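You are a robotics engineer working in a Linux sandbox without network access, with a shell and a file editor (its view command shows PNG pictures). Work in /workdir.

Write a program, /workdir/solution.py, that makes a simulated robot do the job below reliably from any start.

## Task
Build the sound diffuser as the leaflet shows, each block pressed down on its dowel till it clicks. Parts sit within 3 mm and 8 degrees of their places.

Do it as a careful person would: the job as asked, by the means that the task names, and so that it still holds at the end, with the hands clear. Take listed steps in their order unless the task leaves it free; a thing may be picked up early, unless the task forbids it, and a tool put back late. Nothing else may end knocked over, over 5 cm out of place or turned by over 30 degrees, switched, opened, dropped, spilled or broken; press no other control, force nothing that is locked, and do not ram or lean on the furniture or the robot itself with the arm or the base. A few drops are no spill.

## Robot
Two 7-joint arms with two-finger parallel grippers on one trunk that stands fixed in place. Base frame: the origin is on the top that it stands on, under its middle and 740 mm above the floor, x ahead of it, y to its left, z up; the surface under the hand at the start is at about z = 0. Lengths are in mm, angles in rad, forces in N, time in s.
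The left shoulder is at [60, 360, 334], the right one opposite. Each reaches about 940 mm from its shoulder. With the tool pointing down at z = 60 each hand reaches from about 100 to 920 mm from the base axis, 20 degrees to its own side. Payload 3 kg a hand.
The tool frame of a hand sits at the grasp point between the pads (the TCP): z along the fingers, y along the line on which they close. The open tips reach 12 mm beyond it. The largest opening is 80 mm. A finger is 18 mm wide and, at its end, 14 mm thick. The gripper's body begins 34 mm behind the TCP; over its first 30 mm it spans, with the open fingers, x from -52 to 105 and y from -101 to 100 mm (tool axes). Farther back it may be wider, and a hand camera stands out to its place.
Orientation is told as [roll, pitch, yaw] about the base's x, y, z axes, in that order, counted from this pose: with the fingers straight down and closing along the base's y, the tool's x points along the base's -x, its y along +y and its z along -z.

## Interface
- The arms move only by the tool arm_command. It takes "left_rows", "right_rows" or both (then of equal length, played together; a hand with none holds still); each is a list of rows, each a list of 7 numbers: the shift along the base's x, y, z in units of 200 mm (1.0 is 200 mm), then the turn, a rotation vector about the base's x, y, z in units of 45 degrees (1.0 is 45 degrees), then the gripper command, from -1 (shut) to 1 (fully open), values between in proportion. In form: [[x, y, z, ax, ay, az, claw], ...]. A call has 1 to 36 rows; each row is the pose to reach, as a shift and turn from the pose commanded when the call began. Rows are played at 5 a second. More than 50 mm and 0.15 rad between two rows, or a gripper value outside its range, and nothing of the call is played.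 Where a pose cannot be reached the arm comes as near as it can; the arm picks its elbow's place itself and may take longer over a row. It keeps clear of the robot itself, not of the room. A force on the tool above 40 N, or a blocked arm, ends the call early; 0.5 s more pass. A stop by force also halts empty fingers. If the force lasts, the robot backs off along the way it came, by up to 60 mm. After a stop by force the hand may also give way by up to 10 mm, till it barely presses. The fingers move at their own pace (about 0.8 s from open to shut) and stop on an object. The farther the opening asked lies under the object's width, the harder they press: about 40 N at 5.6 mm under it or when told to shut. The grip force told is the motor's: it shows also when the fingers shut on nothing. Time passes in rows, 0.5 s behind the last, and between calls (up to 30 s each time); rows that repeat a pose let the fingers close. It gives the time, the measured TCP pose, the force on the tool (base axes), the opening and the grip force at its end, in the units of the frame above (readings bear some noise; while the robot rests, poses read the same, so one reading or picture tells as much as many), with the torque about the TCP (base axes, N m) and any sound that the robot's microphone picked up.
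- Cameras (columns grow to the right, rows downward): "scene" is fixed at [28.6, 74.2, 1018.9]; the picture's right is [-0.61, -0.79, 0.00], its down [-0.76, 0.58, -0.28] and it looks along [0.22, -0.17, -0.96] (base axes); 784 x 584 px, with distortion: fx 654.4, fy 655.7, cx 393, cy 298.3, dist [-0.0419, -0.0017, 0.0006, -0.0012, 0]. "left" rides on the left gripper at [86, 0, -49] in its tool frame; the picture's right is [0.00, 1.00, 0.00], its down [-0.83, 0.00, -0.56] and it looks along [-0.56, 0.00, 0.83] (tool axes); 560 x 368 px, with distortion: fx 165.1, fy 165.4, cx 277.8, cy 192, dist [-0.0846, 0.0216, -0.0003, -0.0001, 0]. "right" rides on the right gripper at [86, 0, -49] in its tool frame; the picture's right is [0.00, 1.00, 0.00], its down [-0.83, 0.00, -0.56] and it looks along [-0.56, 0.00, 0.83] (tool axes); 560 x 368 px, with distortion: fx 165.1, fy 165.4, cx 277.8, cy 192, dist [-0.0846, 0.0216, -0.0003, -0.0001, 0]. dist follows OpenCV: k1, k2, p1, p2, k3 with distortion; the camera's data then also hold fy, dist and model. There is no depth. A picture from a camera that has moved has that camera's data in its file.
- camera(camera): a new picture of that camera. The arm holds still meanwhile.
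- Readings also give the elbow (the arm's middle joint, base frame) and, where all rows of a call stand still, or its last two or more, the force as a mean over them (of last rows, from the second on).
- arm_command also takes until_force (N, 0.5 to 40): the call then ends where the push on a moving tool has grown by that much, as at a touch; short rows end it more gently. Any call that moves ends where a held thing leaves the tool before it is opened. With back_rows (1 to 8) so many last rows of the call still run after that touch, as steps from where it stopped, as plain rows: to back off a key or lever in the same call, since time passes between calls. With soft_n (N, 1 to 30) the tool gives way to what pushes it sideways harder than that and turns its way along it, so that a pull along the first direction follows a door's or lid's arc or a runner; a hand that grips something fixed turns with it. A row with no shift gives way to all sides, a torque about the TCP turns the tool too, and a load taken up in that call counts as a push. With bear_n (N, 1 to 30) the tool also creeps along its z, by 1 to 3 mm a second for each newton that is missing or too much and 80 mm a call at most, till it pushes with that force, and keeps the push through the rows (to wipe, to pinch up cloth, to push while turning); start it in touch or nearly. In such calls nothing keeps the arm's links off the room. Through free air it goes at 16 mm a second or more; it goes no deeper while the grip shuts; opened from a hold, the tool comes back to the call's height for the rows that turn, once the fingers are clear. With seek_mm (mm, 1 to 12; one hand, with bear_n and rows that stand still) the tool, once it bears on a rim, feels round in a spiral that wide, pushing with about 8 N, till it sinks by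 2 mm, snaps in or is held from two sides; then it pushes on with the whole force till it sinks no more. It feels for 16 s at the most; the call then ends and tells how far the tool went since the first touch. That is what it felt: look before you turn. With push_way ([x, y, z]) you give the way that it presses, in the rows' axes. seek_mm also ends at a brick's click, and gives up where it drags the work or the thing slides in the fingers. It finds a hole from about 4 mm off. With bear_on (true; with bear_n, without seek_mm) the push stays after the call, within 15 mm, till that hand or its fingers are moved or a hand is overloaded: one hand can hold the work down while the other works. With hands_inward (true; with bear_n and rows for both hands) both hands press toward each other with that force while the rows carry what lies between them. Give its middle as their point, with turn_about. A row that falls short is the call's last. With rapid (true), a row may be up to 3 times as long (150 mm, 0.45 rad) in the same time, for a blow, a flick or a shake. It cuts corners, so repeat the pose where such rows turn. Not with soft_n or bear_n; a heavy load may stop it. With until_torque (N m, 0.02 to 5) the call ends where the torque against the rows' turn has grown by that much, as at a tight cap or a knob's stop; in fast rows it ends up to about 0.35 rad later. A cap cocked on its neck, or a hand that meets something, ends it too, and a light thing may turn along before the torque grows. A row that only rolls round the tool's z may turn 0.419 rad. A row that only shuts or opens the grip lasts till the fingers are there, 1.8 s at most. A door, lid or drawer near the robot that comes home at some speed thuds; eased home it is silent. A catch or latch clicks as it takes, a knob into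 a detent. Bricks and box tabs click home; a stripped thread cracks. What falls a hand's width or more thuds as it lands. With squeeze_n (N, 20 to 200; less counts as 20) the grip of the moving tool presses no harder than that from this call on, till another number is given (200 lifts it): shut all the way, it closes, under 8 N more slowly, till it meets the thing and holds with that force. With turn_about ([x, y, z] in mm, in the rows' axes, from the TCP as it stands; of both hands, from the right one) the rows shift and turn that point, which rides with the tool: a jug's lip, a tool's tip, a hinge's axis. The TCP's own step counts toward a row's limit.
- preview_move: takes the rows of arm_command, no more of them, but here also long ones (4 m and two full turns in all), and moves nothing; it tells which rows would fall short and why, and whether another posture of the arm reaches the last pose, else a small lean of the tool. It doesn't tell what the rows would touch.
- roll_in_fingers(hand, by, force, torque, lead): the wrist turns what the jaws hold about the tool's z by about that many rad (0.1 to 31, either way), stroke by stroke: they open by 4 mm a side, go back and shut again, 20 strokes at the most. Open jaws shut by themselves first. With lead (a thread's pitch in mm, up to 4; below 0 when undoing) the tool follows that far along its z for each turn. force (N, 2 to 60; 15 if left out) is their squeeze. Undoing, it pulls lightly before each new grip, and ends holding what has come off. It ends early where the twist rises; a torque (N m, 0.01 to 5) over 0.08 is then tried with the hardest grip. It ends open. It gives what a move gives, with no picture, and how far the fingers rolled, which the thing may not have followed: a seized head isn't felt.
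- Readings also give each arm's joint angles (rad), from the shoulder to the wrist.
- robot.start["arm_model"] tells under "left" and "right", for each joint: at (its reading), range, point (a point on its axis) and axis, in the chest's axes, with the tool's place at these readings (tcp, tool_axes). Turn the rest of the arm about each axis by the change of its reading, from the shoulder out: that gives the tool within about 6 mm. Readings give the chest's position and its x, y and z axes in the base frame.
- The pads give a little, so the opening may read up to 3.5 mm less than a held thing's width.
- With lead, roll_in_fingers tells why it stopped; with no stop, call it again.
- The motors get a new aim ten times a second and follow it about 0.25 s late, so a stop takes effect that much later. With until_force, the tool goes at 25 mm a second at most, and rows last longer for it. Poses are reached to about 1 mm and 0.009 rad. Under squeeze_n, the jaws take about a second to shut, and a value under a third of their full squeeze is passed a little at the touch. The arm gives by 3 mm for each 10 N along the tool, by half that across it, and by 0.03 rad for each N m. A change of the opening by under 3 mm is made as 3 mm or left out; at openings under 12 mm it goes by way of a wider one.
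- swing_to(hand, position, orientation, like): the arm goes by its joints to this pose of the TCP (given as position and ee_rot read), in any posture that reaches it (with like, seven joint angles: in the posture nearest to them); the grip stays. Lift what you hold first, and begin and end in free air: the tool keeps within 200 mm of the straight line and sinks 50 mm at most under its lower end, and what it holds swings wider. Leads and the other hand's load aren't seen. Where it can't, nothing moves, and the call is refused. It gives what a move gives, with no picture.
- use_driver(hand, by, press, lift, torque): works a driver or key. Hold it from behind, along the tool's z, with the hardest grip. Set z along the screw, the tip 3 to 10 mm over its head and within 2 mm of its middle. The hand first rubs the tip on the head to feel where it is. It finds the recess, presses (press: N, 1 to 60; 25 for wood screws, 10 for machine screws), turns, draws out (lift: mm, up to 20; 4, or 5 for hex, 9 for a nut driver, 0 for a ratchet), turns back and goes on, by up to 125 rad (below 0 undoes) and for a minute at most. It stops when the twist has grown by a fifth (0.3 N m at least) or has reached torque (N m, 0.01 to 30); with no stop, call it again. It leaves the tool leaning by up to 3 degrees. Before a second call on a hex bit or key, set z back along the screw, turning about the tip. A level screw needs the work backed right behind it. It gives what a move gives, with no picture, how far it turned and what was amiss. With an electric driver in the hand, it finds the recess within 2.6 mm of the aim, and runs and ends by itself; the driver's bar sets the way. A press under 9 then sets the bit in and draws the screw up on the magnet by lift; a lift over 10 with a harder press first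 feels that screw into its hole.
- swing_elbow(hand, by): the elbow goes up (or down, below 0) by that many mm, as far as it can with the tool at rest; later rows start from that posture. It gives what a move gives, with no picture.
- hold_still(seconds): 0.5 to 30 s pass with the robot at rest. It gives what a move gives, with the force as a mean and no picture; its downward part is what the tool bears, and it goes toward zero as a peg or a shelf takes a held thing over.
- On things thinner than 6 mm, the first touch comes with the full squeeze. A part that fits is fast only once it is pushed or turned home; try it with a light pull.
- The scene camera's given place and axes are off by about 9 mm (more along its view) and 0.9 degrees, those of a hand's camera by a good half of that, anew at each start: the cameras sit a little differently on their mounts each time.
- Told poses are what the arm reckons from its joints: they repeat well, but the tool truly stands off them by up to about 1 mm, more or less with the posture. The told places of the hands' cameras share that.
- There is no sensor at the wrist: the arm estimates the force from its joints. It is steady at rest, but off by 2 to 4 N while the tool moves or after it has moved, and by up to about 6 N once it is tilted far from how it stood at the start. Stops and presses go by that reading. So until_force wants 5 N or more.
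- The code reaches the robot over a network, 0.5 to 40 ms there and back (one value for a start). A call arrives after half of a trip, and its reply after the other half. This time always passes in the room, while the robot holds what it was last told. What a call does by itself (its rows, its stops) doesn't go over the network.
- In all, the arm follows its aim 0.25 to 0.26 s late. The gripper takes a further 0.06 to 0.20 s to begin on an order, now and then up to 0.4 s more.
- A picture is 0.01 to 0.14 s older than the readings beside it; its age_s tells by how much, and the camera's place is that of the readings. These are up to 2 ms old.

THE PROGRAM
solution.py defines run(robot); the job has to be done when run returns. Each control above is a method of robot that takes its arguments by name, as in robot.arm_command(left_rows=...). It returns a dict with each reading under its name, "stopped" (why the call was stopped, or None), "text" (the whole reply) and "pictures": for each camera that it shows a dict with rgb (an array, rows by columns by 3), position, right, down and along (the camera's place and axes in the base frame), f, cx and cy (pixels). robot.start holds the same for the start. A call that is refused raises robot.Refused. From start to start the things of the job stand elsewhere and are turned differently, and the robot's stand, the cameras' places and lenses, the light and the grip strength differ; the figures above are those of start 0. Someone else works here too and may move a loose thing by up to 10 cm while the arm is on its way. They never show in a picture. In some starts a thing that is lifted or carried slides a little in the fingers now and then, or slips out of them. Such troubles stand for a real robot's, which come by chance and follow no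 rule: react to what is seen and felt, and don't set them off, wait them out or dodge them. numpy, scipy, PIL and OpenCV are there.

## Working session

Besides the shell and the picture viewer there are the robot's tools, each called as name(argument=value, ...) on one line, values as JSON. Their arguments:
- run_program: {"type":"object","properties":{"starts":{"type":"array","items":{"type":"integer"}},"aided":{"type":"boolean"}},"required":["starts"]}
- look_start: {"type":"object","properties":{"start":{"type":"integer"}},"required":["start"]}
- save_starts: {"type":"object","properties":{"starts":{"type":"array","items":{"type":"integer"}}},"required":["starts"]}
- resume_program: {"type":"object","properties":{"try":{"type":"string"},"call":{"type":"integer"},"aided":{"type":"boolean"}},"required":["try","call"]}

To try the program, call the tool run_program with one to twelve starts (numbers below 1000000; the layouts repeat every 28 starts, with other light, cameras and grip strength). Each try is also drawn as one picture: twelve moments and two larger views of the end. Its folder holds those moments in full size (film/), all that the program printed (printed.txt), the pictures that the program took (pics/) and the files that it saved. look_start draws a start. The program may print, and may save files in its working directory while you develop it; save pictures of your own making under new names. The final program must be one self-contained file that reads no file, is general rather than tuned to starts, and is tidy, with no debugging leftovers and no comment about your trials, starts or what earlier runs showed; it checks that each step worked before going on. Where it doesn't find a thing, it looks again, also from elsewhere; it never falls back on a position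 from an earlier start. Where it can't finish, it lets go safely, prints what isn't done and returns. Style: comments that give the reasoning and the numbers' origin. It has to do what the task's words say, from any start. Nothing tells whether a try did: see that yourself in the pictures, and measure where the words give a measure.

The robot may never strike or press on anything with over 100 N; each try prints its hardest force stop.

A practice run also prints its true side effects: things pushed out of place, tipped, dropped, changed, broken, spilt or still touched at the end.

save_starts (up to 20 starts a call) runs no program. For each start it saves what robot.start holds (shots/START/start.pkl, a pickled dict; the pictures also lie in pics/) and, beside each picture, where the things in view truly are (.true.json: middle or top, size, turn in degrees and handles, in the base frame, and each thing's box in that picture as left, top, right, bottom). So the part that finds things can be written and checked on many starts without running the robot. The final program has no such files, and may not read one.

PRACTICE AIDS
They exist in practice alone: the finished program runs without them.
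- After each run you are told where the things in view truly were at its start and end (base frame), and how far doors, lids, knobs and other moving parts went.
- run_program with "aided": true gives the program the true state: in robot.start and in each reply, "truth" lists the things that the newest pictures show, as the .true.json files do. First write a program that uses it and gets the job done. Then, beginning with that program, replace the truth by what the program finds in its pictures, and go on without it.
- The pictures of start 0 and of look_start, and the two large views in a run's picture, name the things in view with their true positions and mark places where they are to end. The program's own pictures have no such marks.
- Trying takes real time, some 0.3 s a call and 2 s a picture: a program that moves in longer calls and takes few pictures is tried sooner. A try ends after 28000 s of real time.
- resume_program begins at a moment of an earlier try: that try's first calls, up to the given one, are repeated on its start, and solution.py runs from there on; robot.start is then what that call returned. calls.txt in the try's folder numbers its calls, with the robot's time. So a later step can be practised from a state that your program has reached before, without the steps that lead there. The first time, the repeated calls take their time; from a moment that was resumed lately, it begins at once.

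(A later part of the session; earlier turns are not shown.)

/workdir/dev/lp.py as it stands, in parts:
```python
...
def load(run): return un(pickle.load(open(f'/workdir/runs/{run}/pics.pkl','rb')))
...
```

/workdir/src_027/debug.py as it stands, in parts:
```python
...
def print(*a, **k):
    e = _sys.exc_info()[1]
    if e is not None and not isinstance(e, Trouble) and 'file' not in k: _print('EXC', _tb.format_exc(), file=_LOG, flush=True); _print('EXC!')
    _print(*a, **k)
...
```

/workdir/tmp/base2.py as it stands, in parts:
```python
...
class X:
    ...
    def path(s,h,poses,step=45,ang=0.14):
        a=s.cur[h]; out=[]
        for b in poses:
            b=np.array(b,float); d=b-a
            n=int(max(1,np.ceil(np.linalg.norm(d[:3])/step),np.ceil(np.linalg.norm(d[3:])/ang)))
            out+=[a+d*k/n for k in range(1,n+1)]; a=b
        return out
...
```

run_program(starts=[61,62,63,64,65,66,67,68,69,70,71,72])

```text
start 61: the program ran to its end; ended at 1242 s after 689 calls; force stops 0; side effects: none; picture: runs/027_start61/film.png
truly, at the start (base frame, mm): diffuser backboard middle [262.0, -62.0, 17.0], turned -90.0 degrees; pale wooden block middle [215.0, 194.0, 17.0], turned 75.0 degrees; pale wooden block middle [210.0, -250.0, 17.0], turned -87.0 degrees; pale wooden block middle [117.0, 190.0, 13.0], turned 117.0 degrees; pale wooden block middle [210.0, -325.0, 17.0], turned -88.0 degrees; honey wooden block middle [210.0, -400.0, 29.0], turned -89.0 degrees; honey wooden block middle [235.0, 104.0, 23.0], turned -6.0 degrees; honey wooden block middle [285.0, -250.0, 29.0], turned -86.0 degrees; honey wooden block middle [291.0, 270.0, 29.0], turned -92.0 degrees; honey wooden block middle [291.0, 195.0, 29.0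], turned -92.0 degrees; red wooden block middle [285.0, -325.0, 42.0], turned -86.0 degrees; red wooden block middle [291.0, 120.0, 42.0], turned -94.0 degrees; red wooden block middle [285.0, -400.0, 42.0], turned -89.0 degrees; red wooden block middle [360.0, -250.0, 42.0], turned -88.0 degrees; dark wooden block middle [366.0, 270.0, 54.0], turned -94.0 degrees; dark wooden block middle [360.0, -325.0, 54.0], turned -87.0 degrees
truly, at the end (base frame, mm): diffuser backboard middle [260.0, -59.0, 17.0], turned -90.0 degrees; pale wooden block middle [209.0, -59.0, 33.0], turned 91.0 degrees; pale wooden block middle [287.0, -137.0, 33.0], turned -89.0 degrees; pale wooden block middle [248.0, 19.0, 33.0], turned 90.0 degrees; pale wooden block middle [326.0, -58.0, 33.0], turned 0.0 degrees; honey wooden block middle [209.0, -98.0, 45.0], turned 90.0 degrees; honey wooden block middle [209.0, -20.0, 45.0], turned 0.0 degrees; honey wooden block middle [326.0, -136.0, 45.0], turned -90.0 degrees; honey wooden block middle [326.0, 20.0, 45.0], turned -90.0 degrees; honey wooden block middle [287.0, -59.0, 45.0], turned -90.0 degrees; red wooden block middle [248.0, -20.0, 58.0], turned 0.0 degrees; red wooden block middle [287.0, 19.0, 58.0], turned -90.0 degrees; red wooden block middle [248.0, -137.0, 58.0], turned -180.0 degrees; red wooden block middle [326.0, -97.0, 58.0], turned -90.0 degrees; dark wooden block middle [209.0, 19.0, 70.0], turned -89.0 degrees; dark wooden block middle [287.0, -98.0, 70.0], turned -90.0 degrees
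a dark block did not click; looking again
Done: every block has clicked onto its dowel.

start 62: the program ran to its end; ended at 1250 s after 675 calls; force stops 0; side effects: none; picture: runs/027_start62/film.png
truly, at the start (base frame, mm): diffuser backboard middle [274.0, -78.0, 17.0], turned -88.0 degrees; pale wooden block middle [131.0, 236.0, 13.0], turned 72.0 degrees; pale wooden block middle [210.0, -250.0, 17.0], turned -87.0 degrees; pale wooden block middle [81.0, 149.0, 13.0], turned 20.0 degrees; pale wooden block middle [210.0, -325.0, 17.0], turned -88.0 degrees; honey wooden block middle [210.0, -400.0, 29.0], turned -89.0 degrees; honey wooden block middle [210.0, 120.0, 29.0], turned -94.0 degrees; honey wooden block middle [285.0, -250.0, 29.0], turned -86.0 degrees; honey wooden block middle [285.0, 270.0, 29.0], turned -92.0 degrees; honey wooden block middle [285.0, 195.0, 29.0], turned -92.0 degrees; red wooden block middle [285.0, -325.0, 42.0], turned -86.0 degrees; red wooden block middle [285.0, 120.0, 42.0], turned -93.0 degrees; red wooden block middle [285.0, -400.0, 42.0], turned -89.0 degrees; red wooden block middle [360.0, -250.0, 42.0], turned -88.0 degrees; dark wooden block middle [360.0, 270.0, 54.0], turned -94.0 degrees; dark wooden block middle [360.0, -325.0, 54.0], turned -87.0 degrees
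truly, at the end (base frame, mm): diffuser backboard middle [270.0, -79.0, 17.0], turned -88.0 degrees; pale wooden block middle [336.0, -76.0, 33.0], turned 2.0 degrees; pale wooden block middle [300.0, -156.0, 33.0], turned -88.0 degrees; pale wooden block middle [255.0, -1.0, 33.0], turned 1.0 degrees; pale wooden block middle [219.0, -81.0, 33.0], turned 2.0 degrees; honey wooden block middle [221.0, -120.0, 45.0], turned 92.0 degrees; honey wooden block middle [218.0, -42.0, 45.0], turned -88.0 degrees; honey wooden block middle [339.0, -154.0, 45.0], turned -88.0 degrees; honey wooden block middle [297.0, -78.0, 45.0], turned 92.0 degrees; honey wooden block middle [333.0, 2.0, 45.0], turned -88.0 degrees; red wooden block middle [261.0, -157.0, 58.0], turned 92.0 degrees; red wooden block middle [294.0, 0.0, 58.0], turned -88.0 degrees; red wooden block middle [257.0, -40.0, 58.0], turned 92.0 degrees; red wooden block middle [337.0, -115.0, 58.0], turned -88.0 degrees; dark wooden block middle [334.0, -37.0, 70.0], turned -88.0 degrees; dark wooden block middle [299.0, -117.0, 70.0], turned -88.0 degrees
Done: every block has clicked onto its dowel.

start 63: the program ran to its end; ended at 1243 s after 640 calls; force stops 0; side effects: none; picture: runs/027_start63/film.png
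truly, at the start (base frame, mm): diffuser backboard middle [248.0, -64.0, 17.0], turned -97.0 degrees; pale wooden block middle [53.0, 148.0, 13.0], turned 98.0 degrees; pale wooden block middle [210.0, -250.0, 17.0], turned -87.0 degrees; pale wooden block middle [210.0, 195.0, 17.0], turned -94.0 degrees; pale wooden block middle [210.0, -325.0, 17.0], turned -88.0 degrees; honey wooden block middle [210.0, -400.0, 29.0], turned -89.0 degrees; honey wooden block middle [210.0, 120.0, 29.0], turned -94.0 degrees; honey wooden block middle [285.0, -250.0, 29.0], turned -86.0 degrees; honey wooden block middle [285.0, 270.0, 29.0], turned -92.0 degrees; honey wooden block middle [285.0, 195.0, 29.0], turned -92.0 degrees; red wooden block middle [285.0, -325.0, 42.0], turned -86.0 degrees; red wooden block middle [285.0, 120.0, 42.0], turned -93.0 degrees; red wooden block middle [285.0, -400.0, 42.0], turned -89.0 degrees; red wooden block middle [360.0, -250.0, 42.0], turned -88.0 degrees; dark wooden block middle [360.0, 270.0, 54.0], turned -94.0 degrees; dark wooden block middle [360.0, -325.0, 54.0], turned -87.0 degrees
truly, at the end (base frame, mm): diffuser backboard middle [247.0, -61.0, 17.0], turned -97.0 degrees; pale wooden block middle [245.0, 18.0, 33.0], turned 83.0 degrees; pale wooden block middle [264.0, -142.0, 33.0], turned -98.0 degrees; pale wooden block middle [196.0, -55.0, 33.0], turned -97.0 degrees; pale wooden block middle [312.0, -70.0, 33.0], turned -7.0 degrees; honey wooden block middle [191.0, -93.0, 45.0], turned -7.0 degrees; honey wooden block middle [201.0, -16.0, 45.0], turned -97.0 degrees; honey wooden block middle [302.0, -147.0, 45.0], turned -97.0 degrees; honey wooden block middle [322.0, 7.0, 45.0], turned -7.0 degrees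; honey wooden block middle [274.0, -65.0, 45.0], turned -98.0 degrees; red wooden block middle [307.0, -109.0, 58.0], turned -8.0 degrees; red wooden block middle [284.0, 13.0, 58.0], turned -97.0 degrees; red wooden block middle [240.0, -21.0, 58.0], turned -97.0 degrees; red wooden block middle [225.0, -137.0, 58.0], turned -97.0 degrees; dark wooden block middle [206.0, 23.0, 70.0], turned -97.0 degrees; dark wooden block middle [269.0, -104.0, 70.0], turned -97.0 degrees
a pale block is no longer where it was; looking again
Done: every block has clicked onto its dowel.

start 64: the program ran to its end; ended at 2038 s after 1153 calls; force stops 0; side effects: none; picture: runs/027_start64/film.png
truly, at the start (base frame, mm): diffuser backboard middle [245.0, -51.0, 17.0], turned -90.0 degrees; pale wooden block middle [210.0, 270.0, 17.0], turned -90.0 degrees; pale wooden block middle [210.0, -250.0, 17.0], turned -87.0 degrees; pale wooden block middle [32.0, 136.0, 13.0], turned -27.0 degrees; pale wooden block middle [210.0, -325.0, 17.0], turned -88.0 degrees; honey wooden block middle [210.0, -400.0, 29.0], turned -89.0 degrees; honey wooden block middle [216.0, 191.0, 23.0], turned -153.0 degrees; honey wooden block middle [285.0, -250.0, 29.0], turned -86.0 degrees; honey wooden block middle [285.0, 270.0, 29.0], turned -92.0 degrees; honey wooden block middle [285.0, 195.0, 29.0], turned -92.0 degrees; red wooden block middle [285.0, -325.0, 42.0], turned -86.0 degrees; red wooden block middle [285.0, 120.0, 42.0], turned -93.0 degrees; red wooden block middle [285.0, -400.0, 42.0], turned -89.0 degrees; red wooden block middle [360.0, -250.0, 42.0], turned -88.0 degrees; dark wooden block middle [360.0, 270.0, 54.0], turned -94.0 degrees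; dark wooden block middle [360.0, -325.0, 54.0], turned -87.0 degrees
truly, at the end (base frame, mm): diffuser backboard middle [243.0, -48.0, 17.0], turned -90.0 degrees; pale wooden block middle [231.0, 30.0, 33.0], turned -90.0 degrees; pale wooden block middle [271.0, -126.0, 33.0], turned -89.0 degrees; pale wooden block middle [192.0, -49.0, 33.0], turned 0.0 degrees; pale wooden block middle [309.0, -48.0, 33.0], turned -90.0 degrees; honey wooden block middle [192.0, -88.0, 45.0], turned 0.0 degrees; honey wooden block middle [192.0, -10.0, 45.0], turned 0.0 degrees; honey wooden block middle [310.0, -126.0, 45.0], turned -90.0 degrees; honey wooden block middle [309.0, 30.0, 45.0], turned -91.0 degrees; honey wooden block middle [270.0, -48.0, 45.0], turned -90.0 degrees; red wooden block middle [232.0, -126.0, 58.0], turned 1.0 degrees; red wooden block middle [270.0, 30.0, 58.0], turned -90.0 degrees; red wooden block middle [231.0, -9.0, 58.0], turned 1.0 degrees; red wooden block middle [309.0, -87.0, 58.0], turned -90.0 degrees; dark wooden block middle [309.0, -9.0, 70.0], turned -89.0 degrees; dark wooden block middle [231.0, -48.0, 70.0], turned -90.0 degrees
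a block slipped out of the fingers; looking again
a block slipped out of the fingers; looking again
a block slipped out of the fingers; looking again
a red block is no longer where it was; looking again
a block slipped out of the fingers; looking again
a honey block found no flat place to stand; looking again
a honey block found no flat place to stand; looking again
a honey block found no flat place to stand; looking again
a honey block found no flat place to stand; looking again
a honey block is no longer where it was; looking again
Done: every block has clicked onto its dowel.

start 65: the program ran to its end; ended at 1215 s after 686 calls; force stops 0; side effects: none; picture: runs/027_start65/film.png
truly, at the start (base frame, mm): diffuser backboard middle [259.0, -63.0, 17.0], turned -87.0 degrees; pale wooden block middle [136.0, 205.0, 13.0], turned 173.0 degrees; pale wooden block middle [210.0, -250.0, 17.0], turned -87.0 degrees; pale wooden block middle [210.0, 195.0, 17.0], turned -94.0 degrees; pale wooden block middle [210.0, -325.0, 17.0], turned -88.0 degrees; honey wooden block middle [210.0, -400.0, 29.0], turned -89.0 degrees; honey wooden block middle [101.0, 122.0, 19.0], turned -155.0 degrees; honey wooden block middle [285.0, -250.0, 29.0], turned -86.0 degrees; honey wooden block middle [285.0, 270.0, 29.0], turned -92.0 degrees; honey wooden block middle [285.0, 195.0, 29.0], turned -92.0 degrees; red wooden block middle [285.0, -325.0, 42.0], turned -86.0 degrees; red wooden block middle [285.0, 120.0, 42.0], turned -93.0 degrees; red wooden block middle [285.0, -400.0, 42.0], turned -89.0 degrees; red wooden block middle [360.0, -250.0, 42.0], turned -88.0 degrees; dark wooden block middle [360.0, 270.0, 54.0], turned -94.0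 degrees; dark wooden block middle [360.0, -325.0, 54.0], turned -87.0 degrees
truly, at the end (base frame, mm): diffuser backboard middle [258.0, -67.0, 17.0], turned -86.0 degrees; pale wooden block middle [207.0, -70.0, 33.0], turned -177.0 degrees; pale wooden block middle [290.0, -143.0, 33.0], turned -87.0 degrees; pale wooden block middle [241.0, 10.0, 33.0], turned -86.0 degrees; pale wooden block middle [324.0, -62.0, 33.0], turned 4.0 degrees; honey wooden block middle [205.0, -31.0, 45.0], turned 94.0 degrees; honey wooden block middle [329.0, -140.0, 45.0], turned -87.0 degrees; honey wooden block middle [210.0, -109.0, 45.0], turned -86.0 degrees; honey wooden block middle [319.0, 15.0, 45.0], turned -86.0 degrees; honey wooden block middle [285.0, -65.0, 45.0], turned -86.0 degrees; red wooden block middle [244.0, -28.0, 58.0], turned 3.0 degrees; red wooden block middle [251.0, -145.0, 58.0], turned -176.0 degrees; red wooden block middle [280.0, 13.0, 58.0], turned 4.0 degrees; red wooden block middle [327.0, -101.0, 58.0], turned -86.0 degrees; dark wooden block middle [203.0, 8.0, 70.0], turned -87.0 degrees; dark wooden block middle [288.0, -104.0, 70.0], turned -86.0 degrees
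a honey block is no longer where it was; looking again
Done: every block has clicked onto its dowel.

start 66: the program ran to its end; ended at 1249 s after 712 calls; force stops 0; side effects: none; picture: runs/027_start66/film.png
truly, at the start (base frame, mm): diffuser backboard middle [274.0, -59.0, 17.0], turned -91.0 degrees; pale wooden block middle [126.0, 229.0, 13.0], turned -7.0 degrees; pale wooden block middle [210.0, -250.0, 17.0], turned -87.0 degrees; pale wooden block middle [125.0, 95.0, 13.0], turned -67.0 degrees; pale wooden block middle [210.0, -325.0, 17.0], turned -88.0 degrees; honey wooden block middle [210.0, -400.0, 29.0], turned -89.0 degrees; honey wooden block middle [195.0, 191.0, 23.0], turned -79.0 degrees; honey wooden block middle [285.0, -250.0, 29.0], turned -86.0 degrees; honey wooden block middle [285.0, 270.0, 29.0], turned -92.0 degrees; honey wooden block middle [285.0, 195.0, 29.0], turned -92.0 degrees; red wooden block middle [285.0, -325.0, 42.0], turned -86.0 degrees; red wooden block middle [285.0, 120.0, 42.0], turned -93.0 degrees; red wooden block middle [285.0, -400.0, 42.0], turned -89.0 degrees; red wooden block middle [360.0, -250.0, 42.0], turned -88.0 degrees; dark wooden block middle [360.0, 270.0, 54.0], turned -94.0 degrees; dark wooden block middle [360.0, -325.0, 54.0], turned -87.0 degrees
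truly, at the end (base frame, mm): diffuser backboard middle [273.0, -59.0, 17.0], turned -91.0 degrees; pale wooden block middle [339.0, -61.0, 33.0], turned -2.0 degrees; pale wooden block middle [299.0, -138.0, 33.0], turned -91.0 degrees; pale wooden block middle [222.0, -58.0, 33.0], turned -91.0 degrees; pale wooden block middle [263.0, 19.0, 33.0], turned -1.0 degrees; honey wooden block middle [221.0, -97.0, 45.0], turned -91.0 degrees; honey wooden block middle [223.0, -19.0, 45.0], turned -91.0 degrees; honey wooden block middle [338.0, -139.0, 45.0], turned -91.0 degrees; honey wooden block middle [341.0, 17.0, 45.0], turned 179.0 degrees; honey wooden block middle [300.0, -60.0, 45.0], turned -91.0 degrees; red wooden block middle [262.0, -20.0, 58.0], turned -1.0 degrees; red wooden block middle [302.0, 18.0, 58.0], turned -92.0 degrees; red wooden block middle [260.0, -137.0, 58.0], turned -1.0 degrees; red wooden block middle [338.0, -100.0, 58.0], turned -92.0 degrees; dark wooden block middle [221.0, -136.0, 70.0], turned -91.0 degrees; dark wooden block middle [261.0, -59.0, 70.0], turned -91.0 degrees
the hand met something on its way down to a honey block; looking again
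Done: every block has clicked onto its dowel.

start 67: the program ran to its end; ended at 1120 s after 650 calls; force stops 3, the hardest at 40 N; side effects: none; picture: runs/027_start67/film.png
truly, at the start (base frame, mm): diffuser backboard middle [242.0, 30.0, 17.0], turned -95.0 degrees; pale wooden block middle [207.0, 300.0, 17.0], turned -50.0 degrees; pale wooden block middle [210.0, -150.0, 17.0], turned -87.0 degrees; pale wooden block middle [36.0, 203.0, 13.0], turned 163.0 degrees; pale wooden block middle [210.0, -225.0, 17.0], turned -88.0 degrees; honey wooden block middle [210.0, -300.0, 29.0], turned -89.0 degrees; honey wooden block middle [224.0, 208.0, 23.0], turned -2.0 degrees; honey wooden block middle [285.0, -150.0, 29.0], turned -86.0 degrees; honey wooden block middle [285.0, 370.0, 29.0], turned -92.0 degrees; honey wooden block middle [285.0, 295.0, 29.0], turned -92.0 degrees; red wooden block middle [285.0, -225.0, 42.0], turned -86.0 degrees; red wooden block middle [285.0, 220.0, 42.0], turned -93.0 degrees; red wooden block middle [285.0, -300.0, 42.0], turned -89.0 degrees; red wooden block middle [360.0, -150.0, 42.0], turned -88.0 degrees; dark wooden block middle [360.0, 370.0, 54.0], turned -94.0 degrees; dark wooden block middle [360.0, -225.0, 54.0], turned -87.0 degrees
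truly, at the end (base frame, mm): diffuser backboard middle [239.0, 29.0, 17.0], turned -96.0 degrees; pale wooden block middle [188.0, 33.0, 33.0], turned -95.0 degrees; pale wooden block middle [258.0, -52.0, 33.0], turned -96.0 degrees; pale wooden block middle [234.0, 107.0, 33.0], turned 175.0 degrees; pale wooden block middle [304.0, 22.0, 33.0], turned -95.0 degrees; honey wooden block middle [266.0, 26.0, 45.0], turned -96.0 degrees; honey wooden block middle [184.0, -5.0, 45.0], turned 85.0 degrees; honey wooden block middle [192.0, 72.0, 45.0], turned -96.0 degrees; honey wooden block middle [312.0, 100.0, 45.0], turned -5.0 degrees; honey wooden block middle [297.0, -55.0, 45.0], turned -95.0 degrees; red wooden block middle [230.0, 69.0, 58.0], turned -5.0 degrees; red wooden block middle [219.0, -48.0, 58.0], turned 175.0 degrees; red wooden block middle [273.0, 104.0, 58.0], turned -6.0 degrees; red wooden block middle [301.0, -17.0, 58.0], turned -96.0 degrees; dark wooden block middle [227.0, 30.0, 70.0], turned 175.0 degrees; dark wooden block middle [262.0, -13.0, 70.0], turned -96.0 degrees
a honey block is no longer where it was; looking again
Done: every block has clicked onto its dowel.

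start 68: the program ran to its end; ended at 1382 s after 688 calls; force stops 0; side effects: none; picture: runs/027_start68/film.png
truly, at the start (base frame, mm): diffuser backboard middle [278.0, -51.0, 17.0], turned -91.0 degrees; pale wooden block middle [224.0, 277.0, 17.0], turned -90.0 degrees; pale wooden block middle [210.0, -250.0, 17.0], turned -87.0 degrees; pale wooden block middle [133.0, 218.0, 13.0], turned 108.0 degrees; pale wooden block middle [210.0, -325.0, 17.0], turned -88.0 degrees; honey wooden block middle [210.0, -400.0, 29.0], turned -89.0 degrees; honey wooden block middle [105.0, 109.0, 19.0], turned -82.0 degrees; honey wooden block middle [285.0, -250.0, 29.0], turned -86.0 degrees; honey wooden block middle [299.0, 277.0, 29.0], turned -92.0 degrees; honey wooden block middle [299.0, 202.0, 29.0], turned -92.0 degrees; red wooden block middle [285.0, -325.0, 42.0], turned -86.0 degrees; red wooden block middle [299.0, 127.0, 42.0], turned -94.0 degrees; red wooden block middle [285.0, -400.0, 42.0], turned -89.0 degrees; red wooden block middle [360.0, -250.0, 42.0], turned -88.0 degrees; dark wooden block middle [374.0, 276.0, 54.0], turned -94.0 degrees; dark wooden block middle [360.0, -325.0, 54.0], turned -87.0 degrees
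truly, at the end (base frame, mm): diffuser backboard middle [274.0, -52.0, 17.0], turned -91.0 degrees; pale wooden block middle [263.0, 26.0, 33.0], turned 179.0 degrees; pale wooden block middle [299.0, -131.0, 33.0], turned -91.0 degrees; pale wooden block middle [223.0, -52.0, 33.0], turned 89.0 degrees; pale wooden block middle [340.0, -54.0, 33.0], turned -91.0 degrees; honey wooden block middle [301.0, -53.0, 45.0], turned -91.0 degrees; honey wooden block middle [338.0, -132.0, 45.0], turned -91.0 degrees; honey wooden block middle [222.0, -91.0, 45.0], turned -91.0 degrees; honey wooden block middle [223.0, -13.0, 45.0], turned -91.0 degrees; honey wooden block middle [341.0, 24.0, 45.0], turned -91.0 degrees; red wooden block middle [262.0, -13.0, 58.0], turned -1.0 degrees; red wooden block middle [302.0, 25.0, 58.0], turned -91.0 degrees; red wooden block middle [260.0, -130.0, 58.0], turned -1.0 degrees; red wooden block middle [339.0, -93.0, 58.0], turned -91.0 degrees; dark wooden block middle [224.0, 26.0, 70.0], turned -91.0 degrees; dark wooden block middle [300.0, -92.0, 70.0], turned -91.0 degrees
it found no way there; nothing moved; looking again
Done: every block has clicked onto its dowel.

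start 69: the program ran to its end; ended at 1410 s after 781 calls; force stops 1, the hardest at 40 N; side effects: none; picture: runs/027_start69/film.png
truly, at the start (base frame, mm): diffuser backboard middle [258.0, 27.0, 17.0], turned -90.0 degrees; pale wooden block middle [228.0, 359.0, 17.0], turned -90.0 degrees; pale wooden block middle [210.0, -150.0, 17.0], turned -87.0 degrees; pale wooden block middle [214.0, 271.0, 17.0], turned 67.0 degrees; pale wooden block middle [210.0, -225.0, 17.0], turned -88.0 degrees; honey wooden block middle [210.0, -300.0, 29.0], turned -89.0 degrees; honey wooden block middle [285.0, -150.0, 29.0], turned -86.0 degrees; honey wooden block middle [285.0, 370.0, 29.0], turned -92.0 degrees; honey wooden block middle [285.0, 295.0, 29.0], turned -92.0 degrees; red wooden block middle [285.0, -225.0, 42.0], turned -86.0 degrees; red wooden block middle [285.0, 220.0, 42.0], turned -93.0 degrees; red wooden block middle [285.0, -300.0, 42.0], turned -89.0 degrees; red wooden block middle [360.0, -150.0, 42.0], turned -88.0 degrees; dark wooden block middle [360.0, 370.0, 54.0], turned -94.0 degrees; dark wooden block middle [360.0, -225.0, 54.0], turned -87.0 degrees; dark wooden block middle [360.0, 295.0, 54.0], turned -90.0 degrees
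truly, at the end (base frame, mm): diffuser backboard middle [257.0, 29.0, 17.0], turned -89.0 degrees; pale wooden block middle [206.0, 28.0, 33.0], turned -179.0 degrees; pale wooden block middle [285.0, -49.0, 33.0], turned 1.0 degrees; pale wooden block middle [245.0, 107.0, 33.0], turned 1.0 degrees; pale wooden block middle [323.0, 29.0, 33.0], turned -89.0 degrees; honey wooden block middle [284.0, 29.0, 45.0], turned -90.0 degrees; honey wooden block middle [207.0, -11.0, 45.0], turned 91.0 degrees; honey wooden block middle [324.0, -49.0, 45.0], turned -89.0 degrees; honey wooden block middle [323.0, 107.0, 45.0], turned -89.0 degrees; honey wooden block middle [206.0, 67.0, 45.0], turned 1.0 degrees; red wooden block middle [246.0, -49.0, 58.0], turned 1.0 degrees; red wooden block middle [245.0, 68.0, 58.0], turned -179.0 degrees; red wooden block middle [284.0, 107.0, 58.0], turned -89.0 degrees; red wooden block middle [324.0, -10.0, 58.0], turned -89.0 degrees; dark wooden block middle [207.0, -50.0, 70.0], turned -180.0 degrees; dark wooden block middle [285.0, -10.0, 70.0], turned -89.0 degrees
the hand met something on its way down to a pale block; looking again
the hand met something on its way down to a pale block; looking again
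the left hand stopped on its way (stopped in row 25 (left hand): the arm was blocked (arm near the robot's body); the commanded pose is now the measured one); looking again
Done: every block has clicked onto its dowel.

start 70: the program ran to its end; ended at 1580 s after 904 calls; force stops 0; side effects: none; picture: runs/027_start70/film.png
truly, at the start (base frame, mm): diffuser backboard middle [251.0, -60.0, 17.0], turned -93.0 degrees; pale wooden block middle [216.0, 136.0, 17.0], turned 141.0 degrees; pale wooden block middle [210.0, -250.0, 17.0], turned -87.0 degrees; pale wooden block middle [108.0, 109.0, 13.0], turned -136.0 degrees; pale wooden block middle [210.0, -325.0, 17.0], turned -88.0 degrees; honey wooden block middle [210.0, -400.0, 29.0], turned -89.0 degrees; honey wooden block middle [197.0, 205.0, 23.0], turned -3.0 degrees; honey wooden block middle [285.0, -250.0, 29.0], turned -86.0 degrees; honey wooden block middle [285.0, 270.0, 29.0], turned -92.0 degrees; honey wooden block middle [285.0, 195.0, 29.0], turned -92.0 degrees; red wooden block middle [285.0, -325.0, 42.0], turned -86.0 degrees; red wooden block middle [285.0, 120.0, 42.0], turned -93.0 degrees; red wooden block middle [285.0, -400.0, 42.0], turned -89.0 degrees; red wooden block middle [360.0, -250.0, 42.0], turned -88.0 degrees; dark wooden block middle [360.0, 270.0, 54.0], turned -94.0 degrees; dark wooden block middle [360.0, -325.0, 54.0], turned -87.0 degrees
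truly, at the end (base frame, mm): diffuser backboard middle [250.0, -60.0, 17.0], turned -93.0 degrees; pale wooden block middle [242.0, 19.0, 33.0], turned 177.0 degrees; pale wooden block middle [273.0, -139.0, 33.0], turned -93.0 degrees; pale wooden block middle [199.0, -57.0, 33.0], turned 177.0 degrees; pale wooden block middle [316.0, -63.0, 33.0], turned 176.0 degrees; honey wooden block middle [277.0, -61.0, 45.0], turned 87.0 degrees; honey wooden block middle [312.0, -141.0, 45.0], turned -3.0 degrees; honey wooden block middle [197.0, -96.0, 45.0], turned -93.0 degrees; honey wooden block middle [320.0, 15.0, 45.0], turned -94.0 degrees; honey wooden block middle [201.0, -18.0, 45.0], turned -93.0 degrees; red wooden block middle [240.0, -20.0, 58.0], turned 87.0 degrees; red wooden block middle [281.0, 17.0, 58.0], turned -94.0 degrees; red wooden block middle [234.0, -137.0, 58.0], turned -3.0 degrees; red wooden block middle [314.0, -102.0, 58.0], turned -93.0 degrees; dark wooden block middle [203.0, 21.0, 70.0], turned -93.0 degrees; dark wooden block middle [275.0, -100.0, 70.0], turned -93.0 degrees
a block slipped out of the fingers; looking again
a pale block found no flat place to stand; looking again
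a block slipped out of the fingers; looking again
a block slipped out of the fingers; looking again
Done: every block has clicked onto its dowel.

start 71: the program ran to its end; ended at 1471 s after 824 calls; force stops 0; side effects: none; picture: runs/027_start71/film.png
truly, at the start (base frame, mm): diffuser backboard middle [274.0, -65.0, 17.0], turned -90.0 degrees; pale wooden block middle [216.0, 213.0, 17.0], turned -73.0 degrees; pale wooden block middle [210.0, -250.0, 17.0], turned -87.0 degrees; pale wooden block middle [131.0, 167.0, 13.0], turned -171.0 degrees; pale wooden block middle [210.0, -325.0, 17.0], turned -88.0 degrees; honey wooden block middle [210.0, -400.0, 29.0], turned -89.0 degrees; honey wooden block middle [107.0, 85.0, 19.0], turned -127.0 degrees; honey wooden block middle [285.0, -250.0, 29.0], turned -86.0 degrees; honey wooden block middle [269.0, 268.0, 29.0], turned -80.0 degrees; honey wooden block middle [285.0, 195.0, 29.0], turned -80.0 degrees; red wooden block middle [285.0, -325.0, 42.0], turned -86.0 degrees; red wooden block middle [301.0, 122.0, 42.0], turned -81.0 degrees; red wooden block middle [285.0, -400.0, 42.0], turned -89.0 degrees; red wooden block middle [360.0, -250.0, 42.0], turned -88.0 degrees; dark wooden block middle [343.0, 284.0, 54.0], turned -82.0 degrees; dark wooden block middle [360.0, -325.0, 54.0], turned -87.0 degrees
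truly, at the end (base frame, mm): diffuser backboard middle [269.0, -68.0, 17.0], turned -89.0 degrees; pale wooden block middle [218.0, -69.0, 33.0], turned -89.0 degrees; pale wooden block middle [297.0, -146.0, 33.0], turned -89.0 degrees; pale wooden block middle [256.0, 9.0, 33.0], turned -179.0 degrees; pale wooden block middle [335.0, -68.0, 33.0], turned 0.0 degrees; honey wooden block middle [219.0, -108.0, 45.0], turned 91.0 degrees; honey wooden block middle [334.0, 10.0, 45.0], turned 91.0 degrees; honey wooden block middle [336.0, -146.0, 45.0], turned -90.0 degrees; honey wooden block middle [218.0, -30.0, 45.0], turned 0.0 degrees; honey wooden block middle [296.0, -68.0, 45.0], turned 1.0 degrees; red wooden block middle [258.0, -147.0, 58.0], turned -89.0 degrees; red wooden block middle [295.0, 10.0, 58.0], turned -89.0 degrees; red wooden block middle [257.0, -30.0, 58.0], turned -89.0 degrees; red wooden block middle [335.0, -107.0, 58.0], turned -89.0 degrees; dark wooden block middle [335.0, -29.0, 70.0], turned -89.0 degrees; dark wooden block middle [257.0, -69.0, 70.0], turned -89.0 degrees
a block slipped out of the fingers; looking again
a block slipped out of the fingers; looking again
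Done: every block has clicked onto its dowel.

start 72: the program ran to its end; ended at 1233 s after 711 calls; force stops 0; side effects: none; picture: runs/027_start72/film.png
truly, at the start (base frame, mm): diffuser backboard middle [251.0, -52.0, 17.0], turned -92.0 degrees; pale wooden block middle [210.0, 270.0, 17.0], turned -90.0 degrees; pale wooden block middle [210.0, -250.0, 17.0], turned -87.0 degrees; pale wooden block middle [129.0, 212.0, 13.0], turned 179.0 degrees; pale wooden block middle [210.0, -325.0, 17.0], turned -88.0 degrees; honey wooden block middle [210.0, -400.0, 29.0], turned -89.0 degrees; honey wooden block middle [61.0, 103.0, 19.0], turned -23.0 degrees; honey wooden block middle [285.0, -250.0, 29.0], turned -86.0 degrees; honey wooden block middle [285.0, 270.0, 29.0], turned -92.0 degrees; honey wooden block middle [285.0, 195.0, 29.0], turned -92.0 degrees; red wooden block middle [285.0, -325.0, 42.0], turned -86.0 degrees; red wooden block middle [285.0, 120.0, 42.0], turned -93.0 degrees; red wooden block middle [285.0, -400.0, 42.0], turned -89.0 degrees; red wooden block middle [360.0, -250.0, 42.0], turned -88.0 degrees; dark wooden block middle [360.0, 270.0, 54.0], turned -94.0 degrees; dark wooden block middle [360.0, -325.0, 54.0], turned -87.0 degrees
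truly, at the end (base frame, mm): diffuser backboard middle [250.0, -53.0, 17.0], turned -92.0 degrees; pale wooden block middle [199.0, -51.0, 33.0], turned -92.0 degrees; pale wooden block middle [274.0, -132.0, 33.0], turned -92.0 degrees; pale wooden block middle [240.0, 26.0, 33.0], turned 178.0 degrees; pale wooden block middle [315.0, -55.0, 33.0], turned -2.0 degrees; honey wooden block middle [197.0, -90.0, 45.0], turned 88.0 degrees; honey wooden block middle [318.0, 23.0, 45.0], turned -2.0 degrees; honey wooden block middle [313.0, -133.0, 45.0], turned -92.0 degrees; honey wooden block middle [200.0, -12.0, 45.0], turned -92.0 degrees; honey wooden block middle [276.0, -54.0, 45.0], turned -92.0 degrees; red wooden block middle [239.0, -13.0, 58.0], turned -2.0 degrees; red wooden block middle [279.0, 24.0, 58.0], turned 178.0 degrees; red wooden block middle [235.0, -130.0, 58.0], turned -92.0 degrees; red wooden block middle [314.0, -94.0, 58.0], turned -92.0 degrees; dark wooden block middle [201.0, 27.0, 70.0], turned -92.0 degrees; dark wooden block middle [275.0, -93.0, 70.0], turned -92.0 degrees
a block slipped out of the fingers; looking again
Done: every block has clicked onto its dowel.
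```

```bash
cd /workdir; ls runs/027_start69 runs/027_start69/film; ls runs/027_start69/pics | tail -6; tail -12 runs/027_start69/calls.txt; python - <<'E'
import cv2,numpy as np,glob
T=[]
for s in range(61,73):
    f=sorted(glob.glob(f'runs/027_start{s}/film/*'))
    im=cv2.imread(f'runs/027_start{s}/film.png')[600:1000,50:590][60:300,90:450]
    p=sorted(glob.glob(f'runs/027_start{s}/pics/*.png'))[-2]
    h=cv2.imread(p); h=(255*(h/255.)**.65).astype(np.uint8)[60:260,170:390]
    h=cv2.resize(h,(330,300),interpolation=cv2.INTER_CUBIC); cv2.putText(h,str(s),(4,22),0,.8,(0,255,0),2); T.append(h)
cv2.imwrite('tmp/ends027.png',np.vstack([np.hstack(T[k:k+4]) for k in (0,4,8)]))
E
```

```text
runs/027_start69:
calls.txt
film
film.png
pics
printed.txt
solution.py

runs/027_start69/film:
00_0s.png
01_42s.png
02_107s.png
03_137s.png
04_228s.png
05_319s.png
06_449s.png
07_631s.png
08_890s.png
09_1042s.png
10_1217s.png
11_1410s.png
825_left.json
825_left.png
829_left.json
829_left.png
832_left.json
832_left.png
770 1393.6 s arm_command
771 1393.6 s camera
772 1394.9 s arm_command
773 1395.0 s preview_move
774 1398.9 s arm_command
775 1398.9 s camera
776 1399.0 s preview_move
777 1402.5 s arm_command
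778 1402.5 s camera
779 1402.6 s preview_move
780 1407.0 s arm_command
781 1409.6 s swing_to
```

View /workdir/tmp/ends027.png

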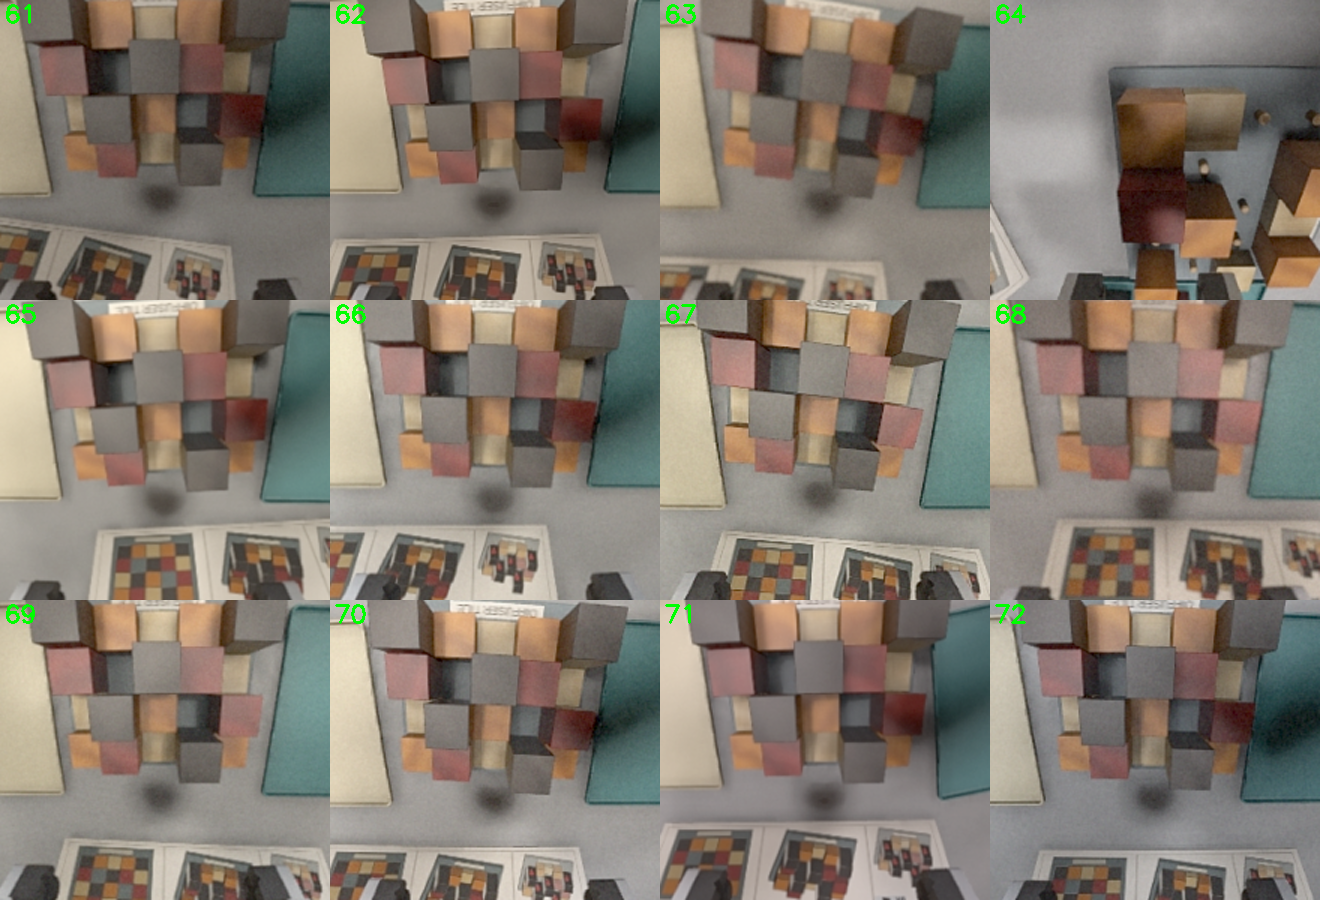

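View /workdir/runs/027_start69/film.png

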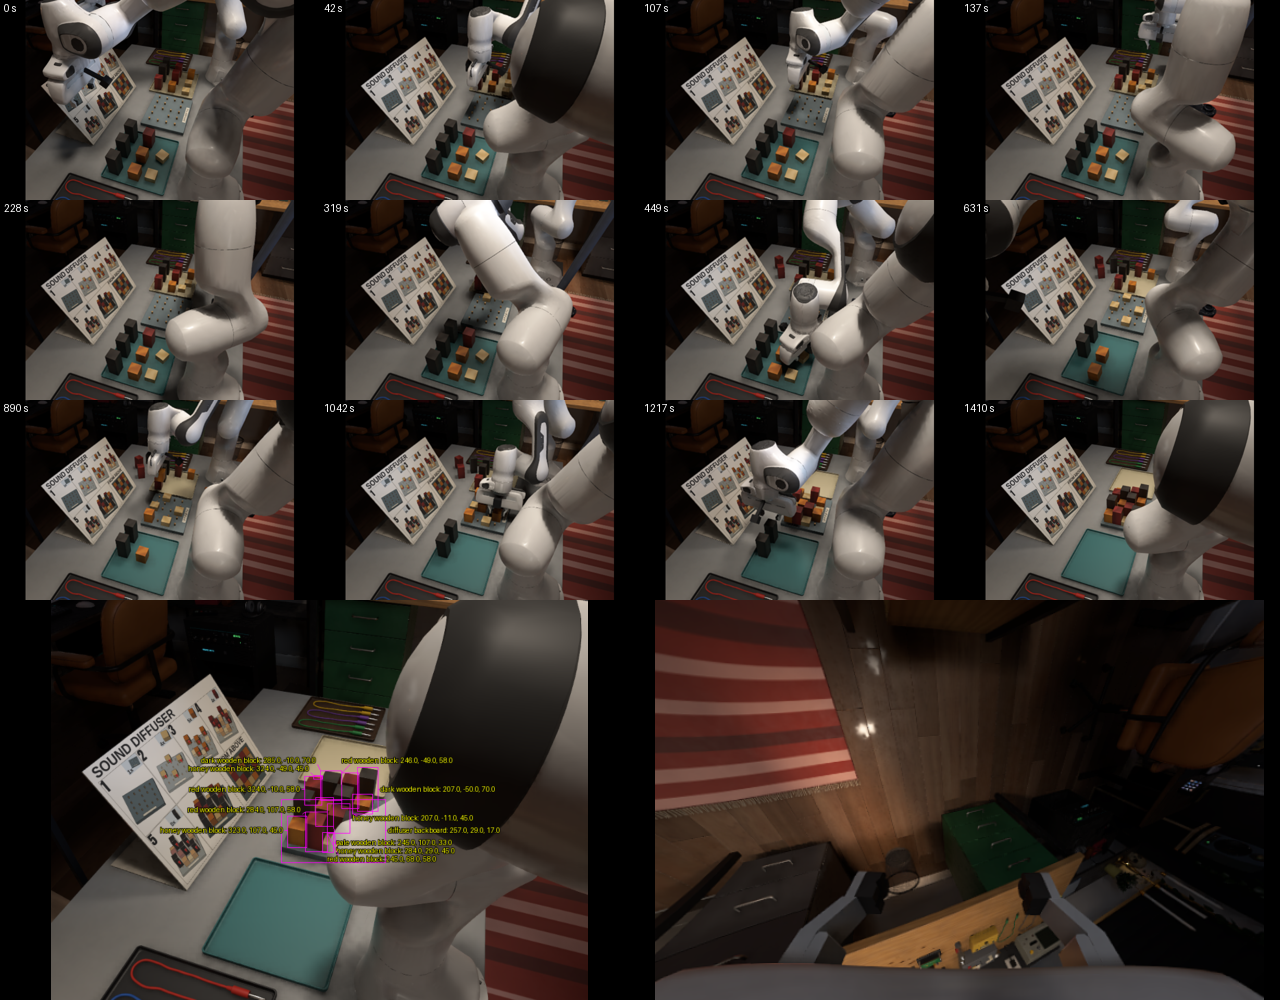

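```bash
cd /workdir; python - <<'E'
import json,glob,re,os,pickle,numpy as np
np.set_printoptions(precision=1,suppress=True,linewidth=200)
for d in sorted(glob.glob('shots/*'),key=lambda s:int(s.split('/')[1])):
    s=pickle.load(open(d+'/start.pkl','rb')); print(d.split('/')[1],np.array(s['pictures']['scene']['position']),end='; ')
print()
for s in range(61,73):
    f=glob.glob(f'runs/027_start{s}/pics/*scene.json')
    print(s,[np.array(json.load(open(x))['position']) for x in f][:1])
E
ls runs/027_start69/pics | head -5; cat runs/027_start69/pics/832_left.json; cat runs/027_start69/printed.txt
```

```text
0 [  28.6   74.2 1018.9]; 1 [ -17.  -864.8  371. ]; 2 [ -17.3   77.6 1022.4]; 3 [  28.5 -102.3 1030.9]; 4 [  56.1 -689.8  741.5]; 5 [ -65.5   78.5 1012.9]; 6 [  -3.2   58.3 1040.2]; 7 [ -12.2  -34.8 1000.8]; 8 [  68.3    4.6 1026.5]; 9 [  56.9 -704.1  730.3]; 10 [  35.3   13.2 1023. ]; 11 [  64.7  141.7 1003.7]; 12 [ -45.1 -637.6  735.5]; 13 [-99.8   5.2 875.1]; 14 [  17.3 -735.5  640. ]; 15 [  36.6 -681.3  776. ]; 16 [  64.1   34.7 1056.5]; 17 [  34.4   93.9 1009.2]; 18 [   0.5 -739.6  694. ]; 19 [  65.4 -121.2 1014.8]; 20 [ -253.3 -1449.4   803.1]; 21 [-94.4   5.8 879.3]; 22 [  -5.8   37.5 1135.6]; 23 [ -18.   -23.8 1017.6]; 24 [   5.5 -116.6 1021.6]; 25 [  12.4 -753.4  725.9]; 26 [ 195.5 -829.3  607.7]; 27 [-78.  318.  882.7]; 
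61 [array([-99.1, -13.1, 876.5])]
62 [array([ 114.4, -690.3,  770. ])]
63 [array([ -29.5, -156.3,  988.4])]
64 [array([-38.2, 128.7, 999.6])]
65 [array([-44.7, -33.3, 995.1])]
66 [array([ -40.8,  126.6, 1020.3])]
67 [array([-56.4,   1.5, 989.6])]
68 [array([-98.4,  -5.5, 876.2])]
69 [array([ 97.5, 728.7, 703.4])]
70 [array([  81.6, -100. , 1015.7])]
71 [array([-110.6,  100.2, 1325.4])]
72 [array([  83.2, -645. ,  776.8])]
000_left.json
000_left.png
000_right.json
000_right.png
000_scene.json
{"position": [257.9, 29.9, 329.4], "right": [1.0, -0.0051, 0.0007], "down": [-0.0049, -0.9105, 0.4136], "along": [-0.0015, -0.4136, -0.9105], "f": 165.1, "cx": 277.8, "cy": 192.0, "fy": 165.4, "dist": [-0.0846, 0.0216, -0.0003, -0.0001, 0], "model": "radial", "age_s": 0.096}the hand met something on its way down to a pale block; looking again
the hand met something on its way down to a pale block; looking again
the left hand stopped on its way (stopped in row 25 (left hand): the arm was blocked (arm near the robot's body); the commanded pose is now the measured one); looking again
Done: every block has clicked onto its dowel.
```

```bash
cd /workdir; cat > dev/fp.py <<'E'
import sys,json,glob,os,numpy as np
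from scipy.spatial.transform import Rotation
np.set_printoptions(precision=0,suppress=True,linewidth=200)
def pics(run):
    F=sorted(glob.glob(f'/workdir/runs/{run}/pics/*.json'),key=lambda f:int(os.path.basename(f).split('_')[0]))
    return [(os.path.basename(f)[:-5],json.load(open(f))) for f in F if 'true' not in f]
if __name__=='__main__':
    calls=[l.split() for l in open(f'/workdir/runs/{sys.argv[1]}/calls.txt')]
    cams=[c for c in calls if c[3]=='camera']; P=[p for p in pics(sys.argv[1]) if not p[0].startswith('000')]
    print(len(cams),len(P))
    for c,(n,j) in list(zip(cams,P))[int(sys.argv[2]):int(sys.argv[3])]:
        r,d,a=(np.array(j[k]) for k in ('right','down','along')); y=r; x=-.83*d-.56*a; z=-.56*d+.83*a
        tcp=np.array(j['position'])-86*x+49*z
        ang=Rotation.from_matrix(np.array([x,y,z]).T@np.diag([-1,1,-1])).as_euler('ZXY',degrees=True)
        print(c[0],c[1],n,tcp,ang)
E
python dev/fp.py 027_start69 12 75
```

```text
184 184
46 71.1 056_left [232.  -5. 187.] [-160.   -0.   10.]
49 76.5 060_left [301.  23. 192.] [ 0. -0. -0.]
53 112.8 066_left [ 211. -150.  147.] [-177.    0.   -0.]
56 118.2 069_left [ 209. -149.   50.] [-177.    0.   -0.]
63 128.2 078_left [397. 330. 309.] [ 0. -0. 25.]
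66 131.1 081_left [347.  -0. 339.] [ 0.  0. 25.]
69 133.9 084_left [ 322. -185.  304.] [-60.  -0.  20.]
72 136.7 088_left [ 171. -136.  277.] [-90.  -0.  10.]
76 153.4 093_left [ 373. -225.  154.] [-90.   0.  25.]
80 156.5 097_left [ 192. -101.  185.] [-120.   -0.   -0.]
84 161.1 102_left [ 181. -167.  185.] [ 0.  0. -0.]
88 163.3 106_left [ 291. -308.  153.] [-0.  0. 25.]
93 181.7 112_left [ 202. -225.  147.] [ 3. -0. -0.]
100 192.4 120_left [397. 331. 309.] [-0. -0. 25.]
103 196.0 123_left [347.   1. 339.] [-0.  0. 25.]
106 199.6 126_left [ 322. -185.  304.] [-60.   0.  20.]
109 201.8 129_left [ 169. -136.  277.] [-90.  -0.  10.]
113 218.2 134_left [ 307. -300.  184.] [-120.   -0.    0.]
117 220.5 138_left [ 167. -160.  185.] [-120.    1.   -0.]
121 228.2 143_left [ 145. -182.  184.] [30. -0. -0.]
125 231.7 147_left [ 268. -366.  152.] [ 0.  0. 25.]
129 249.6 152_left [ 242. -167.  149.] [-175.    0.   16.]
132 255.0 155_left [ 241. -166.   52.] [-175.    1.   16.]
135 257.3 159_left [ 240. -166.   27.] [-175.    1.   16.]
139 266.4 163_left [ 495. -220.   55.] [-150.    0.   15.]
145 275.0 170_left [ 495. -220.  148.] [-150.    0.   12.]
149 278.9 174_left [ 488. -223.  148.] [-149.    0.   -0.]
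152 284.6 177_left [ 488. -223.   46.] [-150.    0.   -0.]
155 286.9 181_left [ 488. -223.   25.] [-150.    0.   -0.]
158 291.7 184_left [284. -51. 160.] [-90.  -0.  -0.]
161 296.9 187_left [284. -53.  67.] [-90.   0.  -1.]
170 309.8 197_left [285. -53. 144.] [-90.   0.  -1.]
174 318.1 201_left [ 285. -224.  144.] [-176.   -0.   -0.]
177 321.4 205_left [ 282. -224.   99.] [-176.   -0.   -0.]
180 323.8 208_left [ 283. -225.   78.] [-176.   -0.   -0.]
184 333.4 212_left [ 487. -225.  105.] [-150.   -0.   -0.]
190 341.7 219_left [ 488. -224.  147.] [-150.    0.   -0.]
194 347.1 223_left [ 211. -224.  147.] [-87.   0.  -0.]
197 352.5 226_left [ 211. -225.   51.] [-87.   0.  -0.]
200 354.8 229_left [ 210. -226.   29.] [-87.   0.  -0.]
203 359.5 233_left [323.  27. 160.] [-90.   0.  -0.]
206 364.8 236_left [323.  27.  65.] [-90.  -0.  -0.]
214 386.5 245_left [323.  27. 146.] [-90.   0.  -1.]
221 411.3 253_right [283. 222. 146.] [177.  -0.  -0.]
224 414.6 256_right [283. 220. 100.] [176.  -0.  -0.]
227 417.2 259_right [282. 220.  71.] [177.  -0.  -0.]
231 429.4 264_right [ 536. -308.   97.] [60. -0. -0.]
237 437.5 270_right [ 536. -308.  146.] [60. -0. -0.]
241 444.0 274_right [213. 272. 145.] [157.  -0.  -0.]
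244 449.4 278_right [212. 271.  50.] [157.   0.  -0.]
247 451.7 281_right [210. 272.  28.] [157.   0.  -0.]
250 456.7 284_right [245. 106. 159.] [90.  0. -0.]
253 462.1 287_right [244. 107.  65.] [91. -0. -0.]
261 489.1 296_right [244. 108. 144.] [91. -0. -1.]
265 494.9 300_right [360. 376. 144.] [84. -0.  0.]
268 497.3 303_right [359. 374. 122.] [86. -0. -0.]
271 499.8 306_right [358. 373.  94.] [86. -0. -0.]
275 512.9 311_right [ 439. -295.  123.] [30. -0. -0.]
281 520.8 317_right [ 440. -296.  146.] [30. -0. -0.]
289 534.3 326_right [227. 360. 148.] [-179.    0.  -15.]
292 539.8 329_right [228. 359.  52.] [180.  -0. -15.]
295 542.1 332_right [227. 359.  28.] [-180.   -0.  -15.]
299 554.0 336_right [223. 220.  54.] [ 60.  -0. -15.]
```

```bash
cd /workdir; python dev/fp.py 027_start69 75 184 | awk '{print}' | grep -n -B7 -A6 "397\." | head -60
```

```text
(no output)
```

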